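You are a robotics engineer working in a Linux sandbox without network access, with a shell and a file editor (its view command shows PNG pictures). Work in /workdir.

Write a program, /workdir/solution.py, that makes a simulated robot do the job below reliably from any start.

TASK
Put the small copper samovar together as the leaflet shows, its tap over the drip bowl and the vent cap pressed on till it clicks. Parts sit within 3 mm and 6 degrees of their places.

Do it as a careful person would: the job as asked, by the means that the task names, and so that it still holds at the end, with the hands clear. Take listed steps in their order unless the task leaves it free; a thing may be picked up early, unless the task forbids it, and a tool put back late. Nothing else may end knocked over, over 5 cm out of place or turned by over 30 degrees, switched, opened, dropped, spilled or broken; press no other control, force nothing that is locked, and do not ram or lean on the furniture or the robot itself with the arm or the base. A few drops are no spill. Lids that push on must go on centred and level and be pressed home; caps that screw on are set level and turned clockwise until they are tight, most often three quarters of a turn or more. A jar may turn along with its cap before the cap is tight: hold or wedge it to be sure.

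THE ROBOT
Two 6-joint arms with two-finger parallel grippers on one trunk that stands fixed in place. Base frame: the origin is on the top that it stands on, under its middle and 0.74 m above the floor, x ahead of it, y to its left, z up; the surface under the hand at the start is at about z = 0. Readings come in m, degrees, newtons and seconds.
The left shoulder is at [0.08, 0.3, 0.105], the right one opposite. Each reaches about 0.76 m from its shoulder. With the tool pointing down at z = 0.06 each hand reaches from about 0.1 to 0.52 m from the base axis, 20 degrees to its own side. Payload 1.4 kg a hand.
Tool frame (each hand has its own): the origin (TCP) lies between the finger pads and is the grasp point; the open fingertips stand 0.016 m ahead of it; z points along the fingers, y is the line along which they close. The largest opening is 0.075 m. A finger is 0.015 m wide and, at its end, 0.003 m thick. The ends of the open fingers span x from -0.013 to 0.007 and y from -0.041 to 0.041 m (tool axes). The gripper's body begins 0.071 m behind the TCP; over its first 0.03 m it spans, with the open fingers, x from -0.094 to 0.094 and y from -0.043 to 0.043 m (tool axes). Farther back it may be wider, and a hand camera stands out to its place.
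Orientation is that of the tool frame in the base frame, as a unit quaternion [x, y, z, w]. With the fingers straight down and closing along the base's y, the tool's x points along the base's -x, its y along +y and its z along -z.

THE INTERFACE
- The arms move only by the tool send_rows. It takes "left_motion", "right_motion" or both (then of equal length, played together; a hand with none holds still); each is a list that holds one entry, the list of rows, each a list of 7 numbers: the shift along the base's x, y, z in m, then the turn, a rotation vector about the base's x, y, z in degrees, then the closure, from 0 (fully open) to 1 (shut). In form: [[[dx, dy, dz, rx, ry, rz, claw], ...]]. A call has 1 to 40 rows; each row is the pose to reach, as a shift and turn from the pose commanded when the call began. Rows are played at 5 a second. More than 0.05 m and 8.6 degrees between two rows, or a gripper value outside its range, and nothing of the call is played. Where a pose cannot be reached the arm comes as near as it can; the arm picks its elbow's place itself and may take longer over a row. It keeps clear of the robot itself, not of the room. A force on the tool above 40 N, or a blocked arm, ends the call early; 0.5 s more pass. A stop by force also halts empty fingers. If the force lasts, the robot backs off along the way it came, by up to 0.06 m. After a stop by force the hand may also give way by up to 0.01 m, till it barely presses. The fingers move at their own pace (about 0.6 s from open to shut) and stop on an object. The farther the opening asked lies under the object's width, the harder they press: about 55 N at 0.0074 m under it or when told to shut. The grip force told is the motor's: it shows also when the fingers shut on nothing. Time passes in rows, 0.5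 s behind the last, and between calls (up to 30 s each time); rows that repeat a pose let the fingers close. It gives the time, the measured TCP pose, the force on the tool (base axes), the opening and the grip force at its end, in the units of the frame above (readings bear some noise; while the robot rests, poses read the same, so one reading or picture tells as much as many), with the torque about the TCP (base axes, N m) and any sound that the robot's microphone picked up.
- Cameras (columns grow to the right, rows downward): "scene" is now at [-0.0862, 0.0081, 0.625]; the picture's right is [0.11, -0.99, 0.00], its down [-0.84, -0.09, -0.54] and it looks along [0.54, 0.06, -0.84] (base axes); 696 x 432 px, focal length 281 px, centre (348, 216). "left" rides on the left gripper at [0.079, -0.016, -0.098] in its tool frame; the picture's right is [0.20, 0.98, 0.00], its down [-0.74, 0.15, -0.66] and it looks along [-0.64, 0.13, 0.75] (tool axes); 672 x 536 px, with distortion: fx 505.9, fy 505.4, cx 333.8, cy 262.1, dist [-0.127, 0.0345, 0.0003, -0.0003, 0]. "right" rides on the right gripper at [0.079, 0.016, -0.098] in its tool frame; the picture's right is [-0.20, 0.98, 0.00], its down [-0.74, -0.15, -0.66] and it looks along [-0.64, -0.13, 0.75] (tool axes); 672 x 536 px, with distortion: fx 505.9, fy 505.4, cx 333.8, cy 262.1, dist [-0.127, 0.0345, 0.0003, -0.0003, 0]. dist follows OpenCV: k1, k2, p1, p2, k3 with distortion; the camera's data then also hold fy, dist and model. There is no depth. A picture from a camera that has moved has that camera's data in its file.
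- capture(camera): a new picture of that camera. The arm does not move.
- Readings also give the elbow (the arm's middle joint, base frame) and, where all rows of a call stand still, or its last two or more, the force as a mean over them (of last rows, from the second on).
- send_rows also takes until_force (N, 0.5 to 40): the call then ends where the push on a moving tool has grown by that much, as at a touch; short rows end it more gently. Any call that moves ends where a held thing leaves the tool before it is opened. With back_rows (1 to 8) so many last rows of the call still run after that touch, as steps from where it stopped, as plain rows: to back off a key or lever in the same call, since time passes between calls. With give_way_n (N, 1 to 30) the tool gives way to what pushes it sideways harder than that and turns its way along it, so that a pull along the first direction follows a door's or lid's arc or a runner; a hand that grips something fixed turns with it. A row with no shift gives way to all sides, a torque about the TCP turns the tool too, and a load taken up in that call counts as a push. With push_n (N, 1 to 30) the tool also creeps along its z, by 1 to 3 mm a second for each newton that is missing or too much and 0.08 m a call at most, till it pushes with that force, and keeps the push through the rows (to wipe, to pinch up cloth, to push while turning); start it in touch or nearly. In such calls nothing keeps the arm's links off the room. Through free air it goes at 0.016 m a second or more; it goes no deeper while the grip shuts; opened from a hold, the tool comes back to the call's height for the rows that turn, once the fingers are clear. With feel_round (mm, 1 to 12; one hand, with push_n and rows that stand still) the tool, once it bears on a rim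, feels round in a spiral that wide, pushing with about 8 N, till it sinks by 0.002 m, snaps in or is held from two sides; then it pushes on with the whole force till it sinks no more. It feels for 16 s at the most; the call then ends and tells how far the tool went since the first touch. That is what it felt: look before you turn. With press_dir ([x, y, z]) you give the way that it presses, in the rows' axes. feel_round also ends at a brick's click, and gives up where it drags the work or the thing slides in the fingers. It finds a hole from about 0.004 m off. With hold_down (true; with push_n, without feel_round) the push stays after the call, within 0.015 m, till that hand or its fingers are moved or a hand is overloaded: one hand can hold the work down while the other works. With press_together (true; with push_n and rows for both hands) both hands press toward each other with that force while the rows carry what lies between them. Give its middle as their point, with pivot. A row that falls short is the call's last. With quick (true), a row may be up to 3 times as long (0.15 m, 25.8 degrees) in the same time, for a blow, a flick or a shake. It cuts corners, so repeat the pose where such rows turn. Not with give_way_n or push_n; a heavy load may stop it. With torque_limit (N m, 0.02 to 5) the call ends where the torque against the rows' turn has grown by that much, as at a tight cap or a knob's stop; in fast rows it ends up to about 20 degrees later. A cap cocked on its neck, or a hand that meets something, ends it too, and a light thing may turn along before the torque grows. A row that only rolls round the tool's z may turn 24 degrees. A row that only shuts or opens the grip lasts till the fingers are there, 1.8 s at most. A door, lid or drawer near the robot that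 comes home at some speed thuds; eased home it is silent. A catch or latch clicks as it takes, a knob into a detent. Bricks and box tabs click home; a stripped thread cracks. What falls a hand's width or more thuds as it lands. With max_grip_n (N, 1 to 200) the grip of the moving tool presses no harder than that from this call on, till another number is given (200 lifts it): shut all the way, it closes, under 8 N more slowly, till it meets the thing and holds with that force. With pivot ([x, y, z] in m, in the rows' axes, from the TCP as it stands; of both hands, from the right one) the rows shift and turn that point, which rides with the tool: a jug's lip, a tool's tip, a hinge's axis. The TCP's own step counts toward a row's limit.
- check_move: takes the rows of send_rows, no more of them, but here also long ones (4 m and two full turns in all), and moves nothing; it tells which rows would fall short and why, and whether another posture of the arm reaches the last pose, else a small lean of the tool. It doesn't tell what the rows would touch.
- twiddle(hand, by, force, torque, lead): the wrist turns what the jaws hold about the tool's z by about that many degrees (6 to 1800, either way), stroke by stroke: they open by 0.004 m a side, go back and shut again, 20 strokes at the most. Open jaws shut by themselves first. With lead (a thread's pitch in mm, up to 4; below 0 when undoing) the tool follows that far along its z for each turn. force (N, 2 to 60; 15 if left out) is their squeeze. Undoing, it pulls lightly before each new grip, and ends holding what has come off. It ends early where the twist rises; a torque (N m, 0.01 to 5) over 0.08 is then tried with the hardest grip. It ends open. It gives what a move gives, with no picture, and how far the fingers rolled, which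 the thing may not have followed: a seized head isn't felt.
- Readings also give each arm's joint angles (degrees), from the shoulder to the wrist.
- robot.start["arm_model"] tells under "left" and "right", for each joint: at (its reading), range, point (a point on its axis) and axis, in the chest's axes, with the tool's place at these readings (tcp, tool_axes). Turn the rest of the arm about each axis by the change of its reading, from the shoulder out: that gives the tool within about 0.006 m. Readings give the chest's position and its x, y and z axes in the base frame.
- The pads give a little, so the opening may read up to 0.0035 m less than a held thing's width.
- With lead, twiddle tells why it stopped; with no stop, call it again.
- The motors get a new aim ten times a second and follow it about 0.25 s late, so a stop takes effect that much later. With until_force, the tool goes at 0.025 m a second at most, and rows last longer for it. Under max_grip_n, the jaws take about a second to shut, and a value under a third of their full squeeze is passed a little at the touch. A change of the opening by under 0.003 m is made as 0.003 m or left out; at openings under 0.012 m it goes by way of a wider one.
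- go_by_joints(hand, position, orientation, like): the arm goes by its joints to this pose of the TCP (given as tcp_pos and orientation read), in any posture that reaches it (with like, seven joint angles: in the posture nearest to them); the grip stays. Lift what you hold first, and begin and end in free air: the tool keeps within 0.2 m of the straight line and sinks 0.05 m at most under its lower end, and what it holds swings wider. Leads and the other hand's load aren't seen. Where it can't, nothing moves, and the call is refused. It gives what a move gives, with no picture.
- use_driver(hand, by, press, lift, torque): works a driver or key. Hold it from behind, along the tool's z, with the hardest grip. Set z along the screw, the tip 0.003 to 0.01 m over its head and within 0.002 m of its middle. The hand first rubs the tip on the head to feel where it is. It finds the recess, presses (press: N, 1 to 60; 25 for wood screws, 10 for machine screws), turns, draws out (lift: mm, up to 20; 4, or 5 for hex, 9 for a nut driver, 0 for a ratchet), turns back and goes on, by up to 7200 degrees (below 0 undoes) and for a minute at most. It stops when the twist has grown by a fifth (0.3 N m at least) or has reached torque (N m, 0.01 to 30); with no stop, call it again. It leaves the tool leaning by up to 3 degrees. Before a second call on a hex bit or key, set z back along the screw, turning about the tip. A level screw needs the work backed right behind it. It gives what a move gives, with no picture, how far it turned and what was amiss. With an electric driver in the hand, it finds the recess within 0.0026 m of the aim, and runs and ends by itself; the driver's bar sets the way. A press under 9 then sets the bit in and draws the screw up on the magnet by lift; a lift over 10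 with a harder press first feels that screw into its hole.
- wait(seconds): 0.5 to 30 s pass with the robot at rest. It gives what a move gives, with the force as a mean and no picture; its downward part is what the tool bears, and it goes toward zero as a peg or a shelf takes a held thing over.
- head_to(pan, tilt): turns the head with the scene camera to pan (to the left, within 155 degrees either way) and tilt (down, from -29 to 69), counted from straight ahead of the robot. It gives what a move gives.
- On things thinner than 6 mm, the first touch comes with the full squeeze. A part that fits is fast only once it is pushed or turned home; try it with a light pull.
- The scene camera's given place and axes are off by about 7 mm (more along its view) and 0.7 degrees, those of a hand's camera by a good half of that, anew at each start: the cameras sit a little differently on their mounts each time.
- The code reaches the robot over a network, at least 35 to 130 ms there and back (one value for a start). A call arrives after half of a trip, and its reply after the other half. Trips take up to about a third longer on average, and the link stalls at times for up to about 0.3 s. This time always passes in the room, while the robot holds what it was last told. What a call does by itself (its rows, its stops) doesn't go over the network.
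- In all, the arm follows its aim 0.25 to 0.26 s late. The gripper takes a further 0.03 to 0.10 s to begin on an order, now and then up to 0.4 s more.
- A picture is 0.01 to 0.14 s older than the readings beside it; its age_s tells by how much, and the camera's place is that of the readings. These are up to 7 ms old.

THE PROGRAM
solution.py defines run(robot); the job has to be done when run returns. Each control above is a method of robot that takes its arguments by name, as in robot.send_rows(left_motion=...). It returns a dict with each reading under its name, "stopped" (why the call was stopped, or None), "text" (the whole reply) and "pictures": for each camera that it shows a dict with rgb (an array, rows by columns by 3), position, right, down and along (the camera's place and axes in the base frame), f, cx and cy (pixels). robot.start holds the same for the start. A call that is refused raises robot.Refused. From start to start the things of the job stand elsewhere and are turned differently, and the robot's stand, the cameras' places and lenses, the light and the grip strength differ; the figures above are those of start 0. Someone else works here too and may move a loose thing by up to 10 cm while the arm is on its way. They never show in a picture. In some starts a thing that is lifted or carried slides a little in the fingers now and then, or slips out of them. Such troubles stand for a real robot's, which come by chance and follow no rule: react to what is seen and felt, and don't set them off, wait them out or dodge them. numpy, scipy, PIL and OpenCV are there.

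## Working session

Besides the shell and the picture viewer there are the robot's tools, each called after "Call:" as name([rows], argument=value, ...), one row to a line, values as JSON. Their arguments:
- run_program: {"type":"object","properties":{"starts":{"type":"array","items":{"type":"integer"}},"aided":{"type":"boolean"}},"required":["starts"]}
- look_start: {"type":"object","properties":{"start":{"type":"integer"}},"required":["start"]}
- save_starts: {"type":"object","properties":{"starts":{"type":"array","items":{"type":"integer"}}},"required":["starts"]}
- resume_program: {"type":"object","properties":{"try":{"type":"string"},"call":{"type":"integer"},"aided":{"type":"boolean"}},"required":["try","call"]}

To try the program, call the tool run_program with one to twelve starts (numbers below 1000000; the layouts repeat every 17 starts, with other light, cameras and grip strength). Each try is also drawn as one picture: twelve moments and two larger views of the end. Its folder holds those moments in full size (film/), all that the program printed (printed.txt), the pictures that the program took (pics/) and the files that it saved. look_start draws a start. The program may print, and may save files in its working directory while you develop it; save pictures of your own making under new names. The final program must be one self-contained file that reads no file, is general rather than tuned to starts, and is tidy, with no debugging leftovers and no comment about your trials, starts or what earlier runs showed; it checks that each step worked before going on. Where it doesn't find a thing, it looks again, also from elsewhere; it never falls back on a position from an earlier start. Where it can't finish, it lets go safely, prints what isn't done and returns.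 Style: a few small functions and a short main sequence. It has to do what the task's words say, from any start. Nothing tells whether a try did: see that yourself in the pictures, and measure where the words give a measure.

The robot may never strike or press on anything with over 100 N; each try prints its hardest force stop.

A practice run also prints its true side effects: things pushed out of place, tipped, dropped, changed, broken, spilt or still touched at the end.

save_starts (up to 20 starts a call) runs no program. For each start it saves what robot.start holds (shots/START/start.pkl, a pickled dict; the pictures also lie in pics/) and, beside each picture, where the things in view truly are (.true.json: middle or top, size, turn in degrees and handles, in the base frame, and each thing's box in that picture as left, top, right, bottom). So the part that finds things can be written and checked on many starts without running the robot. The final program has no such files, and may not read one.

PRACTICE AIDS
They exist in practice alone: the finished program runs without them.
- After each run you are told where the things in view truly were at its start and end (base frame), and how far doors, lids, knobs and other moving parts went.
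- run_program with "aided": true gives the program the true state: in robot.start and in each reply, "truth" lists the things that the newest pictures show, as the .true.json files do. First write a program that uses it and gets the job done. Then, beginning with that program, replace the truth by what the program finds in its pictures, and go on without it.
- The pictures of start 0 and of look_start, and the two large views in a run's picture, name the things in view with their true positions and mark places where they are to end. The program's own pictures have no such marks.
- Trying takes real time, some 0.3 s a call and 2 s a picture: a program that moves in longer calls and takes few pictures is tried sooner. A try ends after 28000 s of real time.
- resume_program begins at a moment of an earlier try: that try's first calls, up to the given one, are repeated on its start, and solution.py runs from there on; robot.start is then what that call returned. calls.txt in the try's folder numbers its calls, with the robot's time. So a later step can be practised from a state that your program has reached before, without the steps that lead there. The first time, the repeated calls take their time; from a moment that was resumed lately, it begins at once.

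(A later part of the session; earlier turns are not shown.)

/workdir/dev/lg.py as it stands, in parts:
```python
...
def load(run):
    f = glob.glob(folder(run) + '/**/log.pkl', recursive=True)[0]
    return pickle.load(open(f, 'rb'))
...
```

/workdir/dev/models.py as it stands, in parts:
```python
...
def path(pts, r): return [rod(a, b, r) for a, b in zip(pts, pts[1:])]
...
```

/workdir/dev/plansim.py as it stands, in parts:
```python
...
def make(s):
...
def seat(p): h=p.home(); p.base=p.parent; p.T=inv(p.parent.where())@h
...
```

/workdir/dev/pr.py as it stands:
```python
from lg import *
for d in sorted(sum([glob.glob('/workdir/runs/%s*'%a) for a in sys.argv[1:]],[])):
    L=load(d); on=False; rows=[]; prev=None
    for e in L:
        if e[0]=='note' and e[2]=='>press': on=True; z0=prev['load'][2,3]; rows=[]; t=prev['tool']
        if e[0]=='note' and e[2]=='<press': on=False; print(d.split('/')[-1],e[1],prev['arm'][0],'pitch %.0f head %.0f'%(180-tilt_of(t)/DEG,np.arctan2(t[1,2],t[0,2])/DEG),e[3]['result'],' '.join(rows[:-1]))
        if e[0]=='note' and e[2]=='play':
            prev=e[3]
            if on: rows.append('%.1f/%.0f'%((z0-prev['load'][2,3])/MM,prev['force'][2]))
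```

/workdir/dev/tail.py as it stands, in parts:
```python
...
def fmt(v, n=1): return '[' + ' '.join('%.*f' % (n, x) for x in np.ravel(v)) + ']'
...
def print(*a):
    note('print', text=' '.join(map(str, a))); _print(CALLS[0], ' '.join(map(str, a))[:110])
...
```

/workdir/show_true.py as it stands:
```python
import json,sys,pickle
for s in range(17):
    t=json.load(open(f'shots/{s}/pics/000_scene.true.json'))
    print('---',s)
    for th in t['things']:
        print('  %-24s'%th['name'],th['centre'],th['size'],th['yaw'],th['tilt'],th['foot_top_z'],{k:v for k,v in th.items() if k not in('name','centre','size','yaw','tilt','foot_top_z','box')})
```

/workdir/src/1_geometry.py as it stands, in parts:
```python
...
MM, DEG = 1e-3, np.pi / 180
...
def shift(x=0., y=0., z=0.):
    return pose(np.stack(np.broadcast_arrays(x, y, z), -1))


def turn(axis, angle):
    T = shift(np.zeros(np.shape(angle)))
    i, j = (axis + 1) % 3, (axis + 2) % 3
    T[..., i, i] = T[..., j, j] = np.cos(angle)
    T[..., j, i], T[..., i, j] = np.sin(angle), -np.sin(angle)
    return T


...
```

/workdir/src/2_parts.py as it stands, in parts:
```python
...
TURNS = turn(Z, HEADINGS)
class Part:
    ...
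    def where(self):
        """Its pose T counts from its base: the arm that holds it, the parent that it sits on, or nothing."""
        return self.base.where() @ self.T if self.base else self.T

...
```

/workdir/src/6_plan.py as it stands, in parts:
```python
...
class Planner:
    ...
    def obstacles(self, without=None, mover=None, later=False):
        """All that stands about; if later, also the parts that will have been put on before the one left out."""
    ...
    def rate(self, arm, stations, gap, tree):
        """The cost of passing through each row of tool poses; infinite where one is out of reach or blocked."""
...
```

```bash
cd /workdir/dev; export OMP_NUM_THREADS=1; python3 pr.py 013 015 016 017 018 019 2>&1 | cut -c1-220; python3 plansim.py 0,1,2,3,4,5,6,7,8,9,10,11,12,13,14,15,16 2>&1 | cut -c1-200
```

```text
013_start104 212 r pitch 31 head 0 True 1.0/5 1.6/8 2.1/9 3.1/8 4.0/11 5.0/12
018_start20 253 r pitch 32 head 0 True 0.4/7 1.0/8 1.4/4 2.2/11 2.7/8 3.2/11 4.0/16 4.8/16 5.1/17 7.4/19 9.6/19
019_start25 248 l pitch 32 head 0 True 0.4/5 1.0/8 1.8/2 2.5/9 3.9/11 4.0/9 5.3/8
019_start26 252 r pitch 32 head 15 True 0.9/8 1.2/9 1.6/9 2.5/11 2.9/6 3.6/16 3.8/15 4.5/18 5.0/20 6.4/20
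019_start28 251 l pitch 31 head -15 True 0.5/5 1.1/7 1.8/3 2.5/7 3.2/10 3.9/10 4.7/13 4.8/13 6.2/14
019_start31 246 l pitch 41 head -2 False 0.5/12 0.9/8 1.8/11 2.2/14 2.7/20 2.9/22 4.8/23 6.5/22 8.1/25 9.4/25 10.1/29 10.5/28 11.4/36
019_start32 323 l pitch 31 head 1 True 0.7/6 1.2/7 1.8/7 2.9/10 3.5/7 4.1/14 5.0/13
0 grate:L20 bowl:L0 tank:L-30vvv(2.5) key:R40evv lid:R40vvv cap:R30vvL30vvv crown:R40v teapot:R50vv infuser:L40v lid:L40vv 37s
1 grate:L20 bowl:L20v tank:L20vvR30 key:R20v lid:R30vvvv cap:R30vv crown:R30vv teapot:R40v infuser:L40v lid:L40vvv 27s
2 grate:R30^v bowl:L20 tank:L30vv key:L30v lid:R-30vv cap:R30vv crown:R30vv teapot:R20R40v infuser:R40vvv lid:L40vvvv 27s
3 grate:R20v bowl:R20 tank:R40 tap k:? lid:R30vvv cap:R30v crown:R30vvv teapot:R20vR40vv infuser:R40vv lid:R40v(3.1) 20s
4 grate:L20v bowl:R20 tank:L30v key:R30vv lid:R30vvvv cap:L30vvvv crown:R30v teapot:R20R40v infuser:L40vv lid:R40v 24s
5 grate:L20vv bowl:L20 tank:L30vv key:R20v lid:R30vvvv cap:R30vvv crown:R30vv teapot:R20R40v infuser:R50vvv lid:L40vvv 27s
6 grate:L20 bowl:L20vvv tank:L30vv key:L20 lid:R30vv cap:R30v crown:R30vv teapot:R40v infuser:L40vv lid:L40vv 17s
7 grate:L20v bowl:L20vvv tank:L40vvv key:R30vv lid:R30vvvv cap:R30 crown:R30vv teapot:L30vvvvL40v infuser:L40v lid:L40vvv 24s
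8 grate:L20v bowl:L20vv tank:L30v key:R20 lid:R30vvv cap:L30vvvv crown:R30v teapot:R40v infuser:L40v lid:R40vv 18s
9 grate:L20 bowl:L10 [tap key R30] tank:L30v key:R20v lid:R30vvv cap:R30vv crown:R30v teapot:R40v infuser:R50vv lid:L40vvvv 36s
10 grate:R20v bowl:L10 [vent cap L20v] tank:L30vv key:R30vv lid:R30vvv cap:L30vvv crown:R30v teapot:L40vvvv infuser:R50vvv lid:L50vvv 44s
11 grate:L20 bowl:L20 [vent cap L30v] tank:L30v key:R30vv lid:R30vvv cap:L30vv crown:R30v teapot:R40v infuser:R50vvv lid:L40vv 39s
12 grate:L20v bowl:L10 tank:L30vv key:R30v lid:R50vvv cap:L20v crown:R40v teapot:L40vvv infuser:R50vvL40vv lid:R50v 30s
13 grate:L20 bowl:L20 tank:L30vv key:R30v lid:R40vvv cap:L30vvv crown:R40v teapot:L50vvv infuser:R40vvL40vvvv lid:L40v 30s
14 grate:L20v bowl:L20 tank:L20vL30v key:R30 lid:R50vvv cap:L40vv crown:R40v teapot:L40vvv infuser:L40v lid:R50v 31s
15 grate:L20 bowl:L20 tank:L20L30v key:R-30vvL20vvv lid:R20L30vvvvv cap:L40vvv crown:R40 teapot:L20vvvL40vv infuser:L40vvv lid:R50v 58s
16 grate:L20v drip :? [tap key R40] tank:L30v key:R30vv lid:R40vvv cap:R30vL30vvv crown:R50v teapot:L40vvv infuser:L40vv lid:L50vv 52s
```

```bash
cd /workdir/dev; export OMP_NUM_THREADS=1; python3 lg.py 019_start33 see 2>&1 | grep -i "cap" | head -20; cat ov.py; python3 - <<'E'
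from lg import *
import collections
c=collections.Counter()
for d in glob.glob('/workdir/runs/01[3-9]*'):
    try: L=load(d)
    except Exception: continue
    for e in L:
        if e[0]=='call' and e[4].get('heard'): c[repr(e[4]['heard'])]+=1
print(c)
L=load('019_start33')
for e in L:
    if e[0]=='note' and e[2]=='see' and e[3]['part']=='vent cap' and e[3]['ok']: T=e[3]['where']; t=e[3]['truth']
print(np.round(T,3),t)
E
python3 ../show_true.py 16 2>/dev/null | head -20
```

```text
25  see r vent cap  FAIL 0.29 inn [-9.7 11.0 9.3] [59 77 -58] MAKEOUT e-t [-6.0 3.0 1.0] tilt 0/90
44 >find vent cap
44 >inspect vent cap
46  see l vent cap  FAIL 0.43 inn [-4.1 -2.2 7.5] [0 89 -0] MAKEOUT e-t [-3.5 -7.0 1.0] tilt 0/90
49  see l vent cap  ok 0.59 inn [-5.3 -6.6 8.5] [1 91 -1] MAKEOUT e-t [0.2 -13.9 0.3] tilt 91/90
49  see l vent cap  ok 0.65/0.66 inn [-0.3 0.2 -0.2] [4 1 0]  e-t [-0.0 -14.2 0.4] tilt 92/90
51  see l vent cap  ok 0.47 inn [-0.4 -0.1 -0.3] [0 0 0]  e-t [-0.6 -14.6 0.5] tilt 92/90
67  see l vent cap  ok 0.50 inn [1.7 1.6 0.8] [-0 -1 -0]  e-t [2.6 -14.9 -1.3] tilt 91/90
69  see l vent cap  ok 0.48 inn [0.1 -0.5 0.3] [-0 -0 0]  e-t [4.0 -16.5 -1.2] tilt 91/90
84  see l vent cap  ok 0.47 inn [0.4 -0.2 0.4] [-0 -1 0]  e-t [4.2 -17.2 -1.2] tilt 91/90
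98  see l vent cap  FAIL 0.40 inn [0.2 0.2 0.2] [0 -0 0]  e-t [3.8 -17.2 -1.2] tilt 91/90
132  see r vent cap  FAIL 0.34 inn [-0.1 -0.2 -0.1] [1 -1 0]  e-t [3.9 -11.8 -1.3] tilt 91/90
147  see l vent cap  FAIL 0.00 inn [0.0 -0.0 0.0] [0 0 -0]  e-t [4.1 -12.5 -1.3] tilt 91/90
149  see l vent cap  FAIL 0.00 inn [0.0 -0.0 0.0] [-0 -0 0]  e-t [4.1 -12.6 -1.4] tilt 91/90
163  see l vent cap  ok 0.47 inn [-0.6 -1.2 -2.3] [1 -0 -0]  e-t [4.4 -11.7 -1.3] tilt 91/90
170  see r vent cap  FAIL 0.31 inn [-0.5 -0.1 -1.3] [0 -0 0]  e-t [4.2 -11.3 -1.2] tilt 91/90
197  see r vent cap  ok 0.44 inn [-0.9 -0.9 -2.2] [1 -1 -0]  e-t [3.7 -10.6 -1.2] tilt 91/90
199  see r vent cap  FAIL 0.37 inn [-0.9 -0.0 -2.1] [1 -1 -0]  e-t [4.3 -10.3 -1.2] tilt 91/90
204  see r vent cap  ok 0.49 inn [-3.1 -0.7 -3.5] [1 -0 -0]  e-t [4.6 -10.0 -1.1] tilt 90/90
226 >pick vent cap
"""ov.py run out calls(comma) [crop part] : overlays"""
from lg import *
L = load(sys.argv[1]); calls = [int(c) for c in sys.argv[3].split(',')]; crop = sys.argv[4] if len(sys.argv) > 4 else None
ims = []
for c, eye, p, notes in pictures(L):
    if c in calls:
        im = overlay(p, notes, 4 if crop else (2 if len(calls) == 1 else 1), crop)
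        if crop and im.shape[0] != 480: im = cv2.resize(im, (480, 480), interpolation=cv2.INTER_AREA)
        if eye != 'scene': im = im[::-1, ::-1].copy()
        cv2.putText(im, '%d %s' % (c, eye), (5, 20), 0, .6, (255, 255, 0), 2); ims.append(im)
cols = min(len(ims), 3 if crop else 2); h, w = max(i.shape[0] for i in ims), max(i.shape[1] for i in ims)
out = np.zeros((-(-len(ims) // cols) * h, cols * w, 3), np.uint8)
for k, im in enumerate(ims): out[k // cols * h:k // cols * h + im.shape[0], k % cols * w:k % cols * w + im.shape[1]] = im
cv2.imwrite(sys.argv[2], out)
Counter({"'snap'": 6})
[[-0.005  0.1    0.995  0.567]
 [-0.002  0.995 -0.1   -0.082]
 [-1.    -0.002 -0.005  0.007]
 [ 0.     0.     0.     1.   ]] {'name': 'brass vent cap', 'centre': [0.571, -0.073, 0.008], 'size': [0.016, 0.016, 0.018], 'yaw': 84.0, 'tilt': 90, 'foot_top_z': [-0.001, 0.017]}
```

```bash
cd /workdir/dev; export OMP_NUM_THREADS=1; python3 ov.py 019_start33 /tmp/a.png 46,49,51,67,163,204 "vent cap"; python3 ov.py 019_start33 /tmp/b.png 49; python3 lg.py 019_start33 see 44 52 | cut -c1-150
```

```text
44  see l foot  ok 0.80 inn [1.5 1.7 -0.8] [0 -0 0]  e-t [8.3 -3.6 -0.2] tilt 0/0 yaw -2/0
44  see l tap key  ok 0.40 inn [0.1 0.6 -0.2] [0 0 -0]  e-t [8.5 -3.9 -0.6] tilt 0/0 yaw 156/158
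44 facing {'margin': 38.6, 'yaw': 0}
44  see l tank  ok 0.65 inn [-4.6 -0.9 3.7] [0 -0 0] MAKEOUT e-t [8.5 -4.9 0.1] tilt 0/0 yaw 0/0
44  see l tank  ok 0.64/0.64 inn [-0.7 0.3 0.2] [0 0 -0]  e-t [8.0 -4.6 0.3] tilt 0/0 yaw -0/0
44 >find vent cap
44 >inspect vent cap
46  see l lid  ok 0.70 inn [6.2 1.5 0.6] [-0 -0 1]  e-t [2.0 -8.9 -1.0] tilt 0/0 yaw -2/0
46  see l teapot lid  ok 0.52 inn [-0.7 -6.5 -1.3] [0 -0 -0] MAKEOUT e-t [-1.0 -9.0 -0.2] tilt 0/0
46  see l teapot lid  ok 0.53 inn [-0.6 -1.9 -0.6] [-0 0 0]  e-t [-1.5 -10.6 -0.7] tilt 0/0
46  see l vent cap  FAIL 0.43 inn [-4.1 -2.2 7.5] [0 89 -0] MAKEOUT e-t [-3.5 -7.0 1.0] tilt 0/90
49  see l foot  ok 0.81 inn [-0.6 -1.3 -0.8] [-0 -0 0]  e-t [6.4 -5.5 -0.2] tilt 0/0 yaw -2/0
49  see l lid  ok 0.64 inn [4.1 1.5 0.8] [-0 -0 1]  e-t [2.2 -11.4 -1.0] tilt 0/0 yaw -2/0
49  see l tap key  FAIL 0.00 inn [-0.0 0.0 -0.0] [0 0 0]  e-t [6.7 -10.6 -0.6] tilt 0/0 yaw 155/158
49  see l vent cap  ok 0.59 inn [-5.3 -6.6 8.5] [1 91 -1] MAKEOUT e-t [0.2 -13.9 0.3] tilt 91/90
49  see l vent cap  ok 0.65/0.66 inn [-0.3 0.2 -0.2] [4 1 0]  e-t [-0.0 -14.2 0.4] tilt 92/90
49 >find crown
49 >inspect crown
51  see l lid  ok 0.58 inn [1.7 0.5 1.1] [-0 -0 0]  e-t [2.0 -11.7 -1.0] tilt 0/0 yaw -2/0
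51  see l tap key  FAIL 0.00 inn [0.0 0.0 0.0] [0 -0 -0]  e-t [6.5 -10.8 -0.6] tilt 0/0 yaw 155/158
51  see l vent cap  ok 0.47 inn [-0.4 -0.1 -0.3] [0 0 0]  e-t [-0.6 -14.6 0.5] tilt 92/90
51  see l crown  ok 0.61 inn [-4.1 -5.3 1.5] [-0 -0 -0] MAKEOUT e-t [-1.2 -13.1 0.9] tilt 0/0
51  see l crown  ok 0.61/0.61 inn [-0.1 0.0 0.1] [-0 0 0]  e-t [-1.3 -13.1 1.0] tilt 0/0
51 >search None
```

View /tmp/a.png

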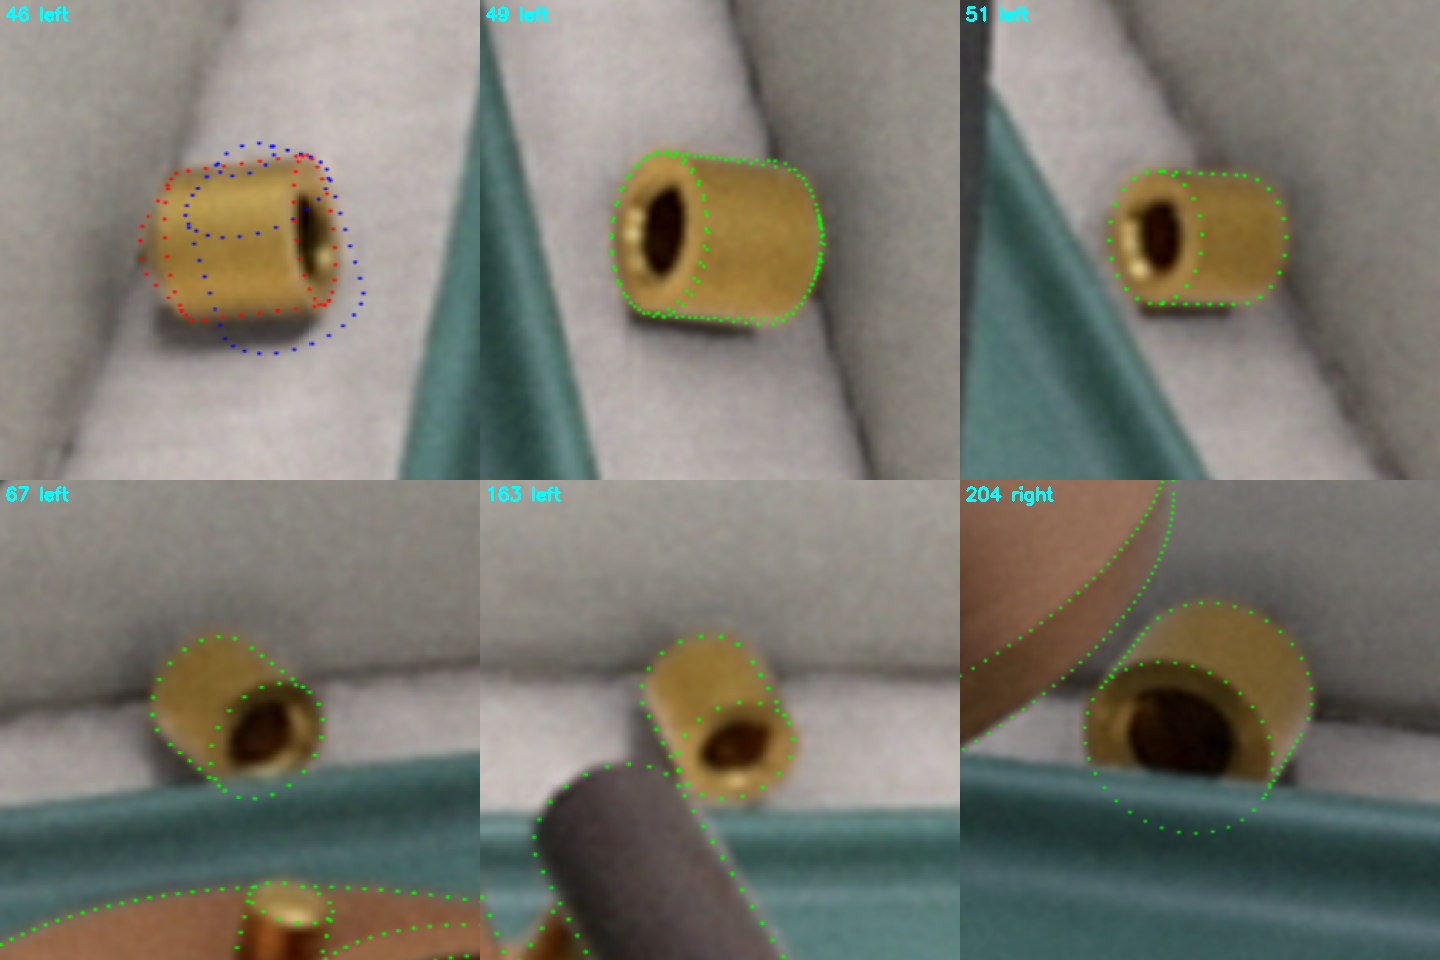

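View /tmp/b.png

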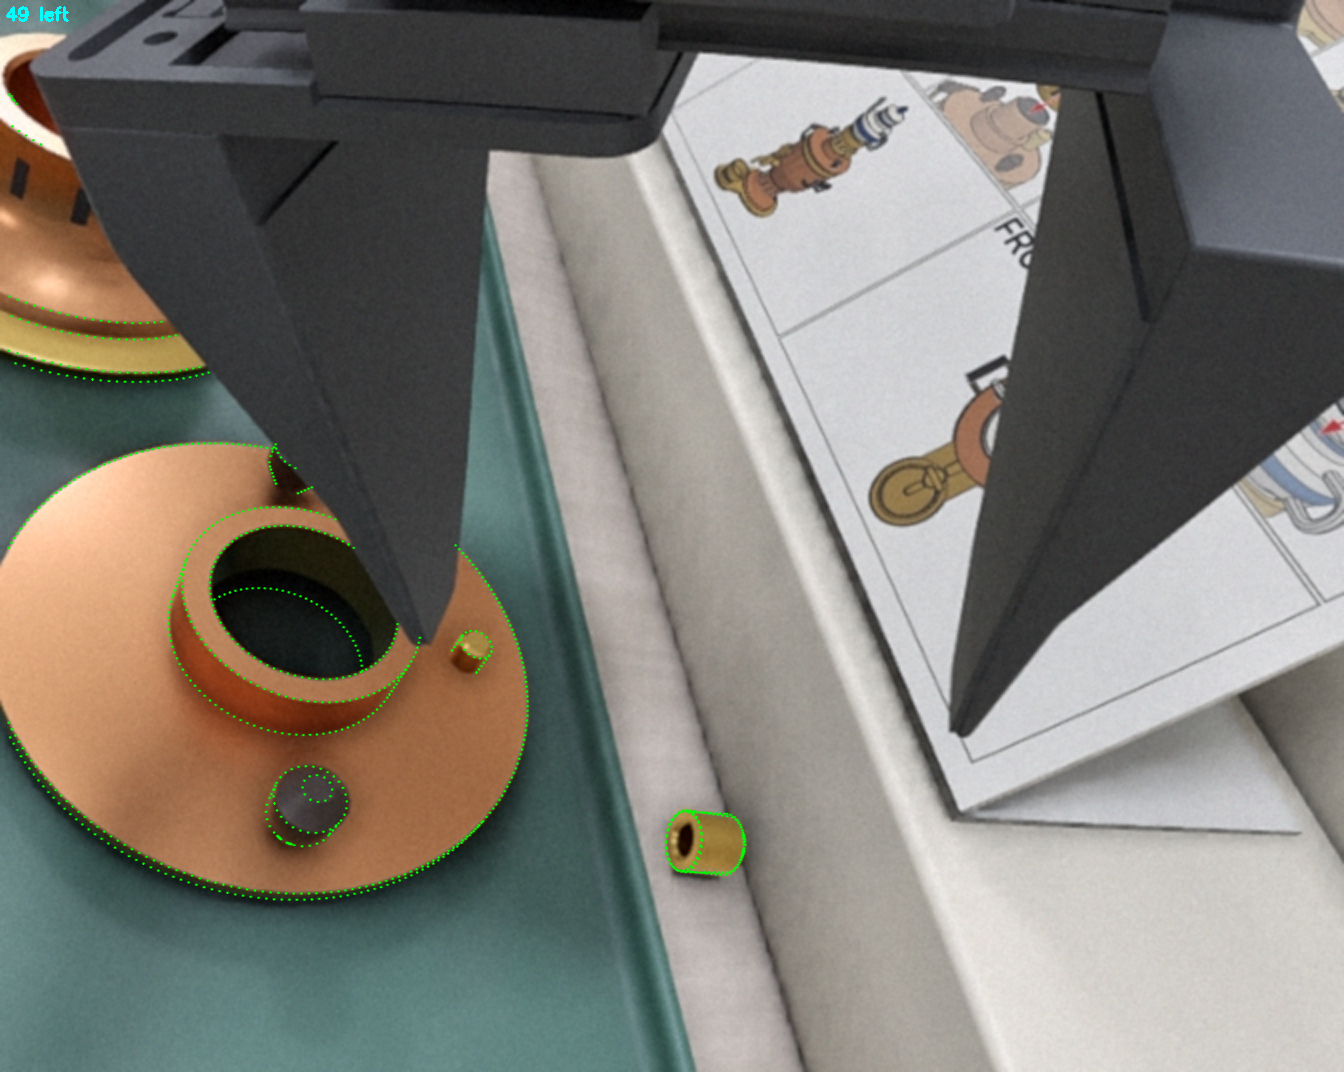

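```bash
cd /workdir/dev; export OMP_NUM_THREADS=1; python3 bias.py 018 019 2>&1 | cut -c1-200; cat > /tmp/t.py <<'E'
import sys; sys.path.insert(0,'/workdir/dev')
from plansim import *
for s in (0,3,12,14,15,16):
    job=make(s); pl=job.planner
    for p in job.parts[1:7]: seat(p)
    cap=job.parts[6]; out=[]
    pitch=np.arange(0,41,5)*DEG
    tools=cap.where()@shift(z=.021)@TURNS@(turn(Y,np.pi-pitch)@shift(z=-.014))[:,None]
    for a in job.arms:
        tree=pl.obstacles(cap)
        c=pl.rate(a,tools[...,None,:,:]@shift(z=-np.array([-.005,.01,.03])),0.,tree)
        out.append(a.name[0]+' '+' '.join('%d:%.1f(%d)'%(p/DEG+.5,r.min(),(r.argmin()*15+180)%360-180) for p,r in zip(pitch,c) if np.isfinite(r.min())))
    print(s,fmt(cap.where()[:3,3]/MM,0),*out,sep='\n   ')
E
python3 /tmp/t.py
```

```text
grate      n7  e-t held-parent [0.7 -0.2] sd[0.3 0.4] | true on parent [-0.7 0.4] sd[0.7 0.5] | end, from foot [-0.4 0.4] sd[0.8 0.8] max 1.4
drip bowl  n7  e-t held-parent [0.3 0.2] sd[0.3 1.7] | true on parent [-0.3 0.4] sd[0.5 0.7] | end, from foot [0.2 0.4] sd[0.4 0.8] max 1.4
tank       n7  e-t held-parent [-0.7 0.5] sd[0.7 0.5] | true on parent [-0.2 0.1] sd[0.5 0.3] | end, from foot [0.2 0.0] sd[0.6 0.3] max 1.3
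tap key    n7  e-t held-parent [-0.4 -0.1] sd[0.3 1.5] | true on parent [0.2 0.3] sd[0.5 1.6] | end, from foot [0.6 0.0] sd[0.5 1.1] max 2.2
lid        n7  e-t held-parent [-0.3 -0.2] sd[0.4 0.6] | true on parent [0.8 0.0] sd[0.9 0.7] | end, from foot [0.8 -0.2] sd[0.7 0.7] max 2.0
vent cap   n5  e-t held-parent [-0.5 -0.1] sd[0.4 0.5] | true on parent [-0.0 0.0] sd[0.0 0.6] | end, from foot [0.8 -0.2] sd[0.7 0.7] max 2.2
crown      n5  e-t held-parent [-0.6 -0.1] sd[0.9 0.6] | true on parent [0.6 -0.0] sd[0.7 0.3] | end, from foot [0.8 -0.0] sd[0.4 0.6] max 1.4
teapot     n5  e-t held-parent [0.1 -0.1] sd[0.4 0.8] | true on parent [0.2 -0.4] sd[0.4 0.5] | end, from foot [1.2 -0.4] sd[0.4 0.5] max 2.2
infuser    n5  e-t held-parent [-0.5 -0.5] sd[0.6 0.6] | true on parent [0.0 0.2] sd[0.6 0.7] | end, from foot [2.2 -0.2] sd[0.7 0.7] max 3.2
teapot lid n5  e-t held-parent [-1.2 -0.0] sd[0.4 0.5] | true on parent [0.2 -0.2] sd[0.4 0.4] | end, from foot [2.4 -0.4] sd[0.5 0.8] max 3.2
0
   [443 110 133]
   l 20:1.1(-45) 25:0.8(-45) 30:0.7(-45) 35:0.7(-45) 40:0.7(-45)
   r 40:0.8(45)
3
   [443 -190 133]
   l 
   r 15:1.8(30) 20:1.0(45) 25:0.8(45) 30:0.8(45) 35:0.8(45) 40:0.8(45)
12
   [443 110 133]
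   l 20:1.1(-45) 25:0.8(-45) 30:0.7(-45) 35:0.7(-45) 40:0.7(-45)
   r 40:0.8(45)
14
   [443 110 133]
   l 20:1.1(-45) 25:0.8(-45) 30:0.7(-45) 35:0.7(-45) 40:0.7(-45)
   r 40:0.8(45)
15
   [443 110 133]
   l 20:1.1(-45) 25:0.8(-45) 30:0.7(-45) 35:0.7(-45) 40:0.7(-45)
   r 40:0.8(45)
16
   [443 110 133]
   l 20:1.1(-45) 25:0.8(-45) 30:0.7(-45) 35:0.7(-45) 40:0.7(-45)
   r 40:0.8(45)
```

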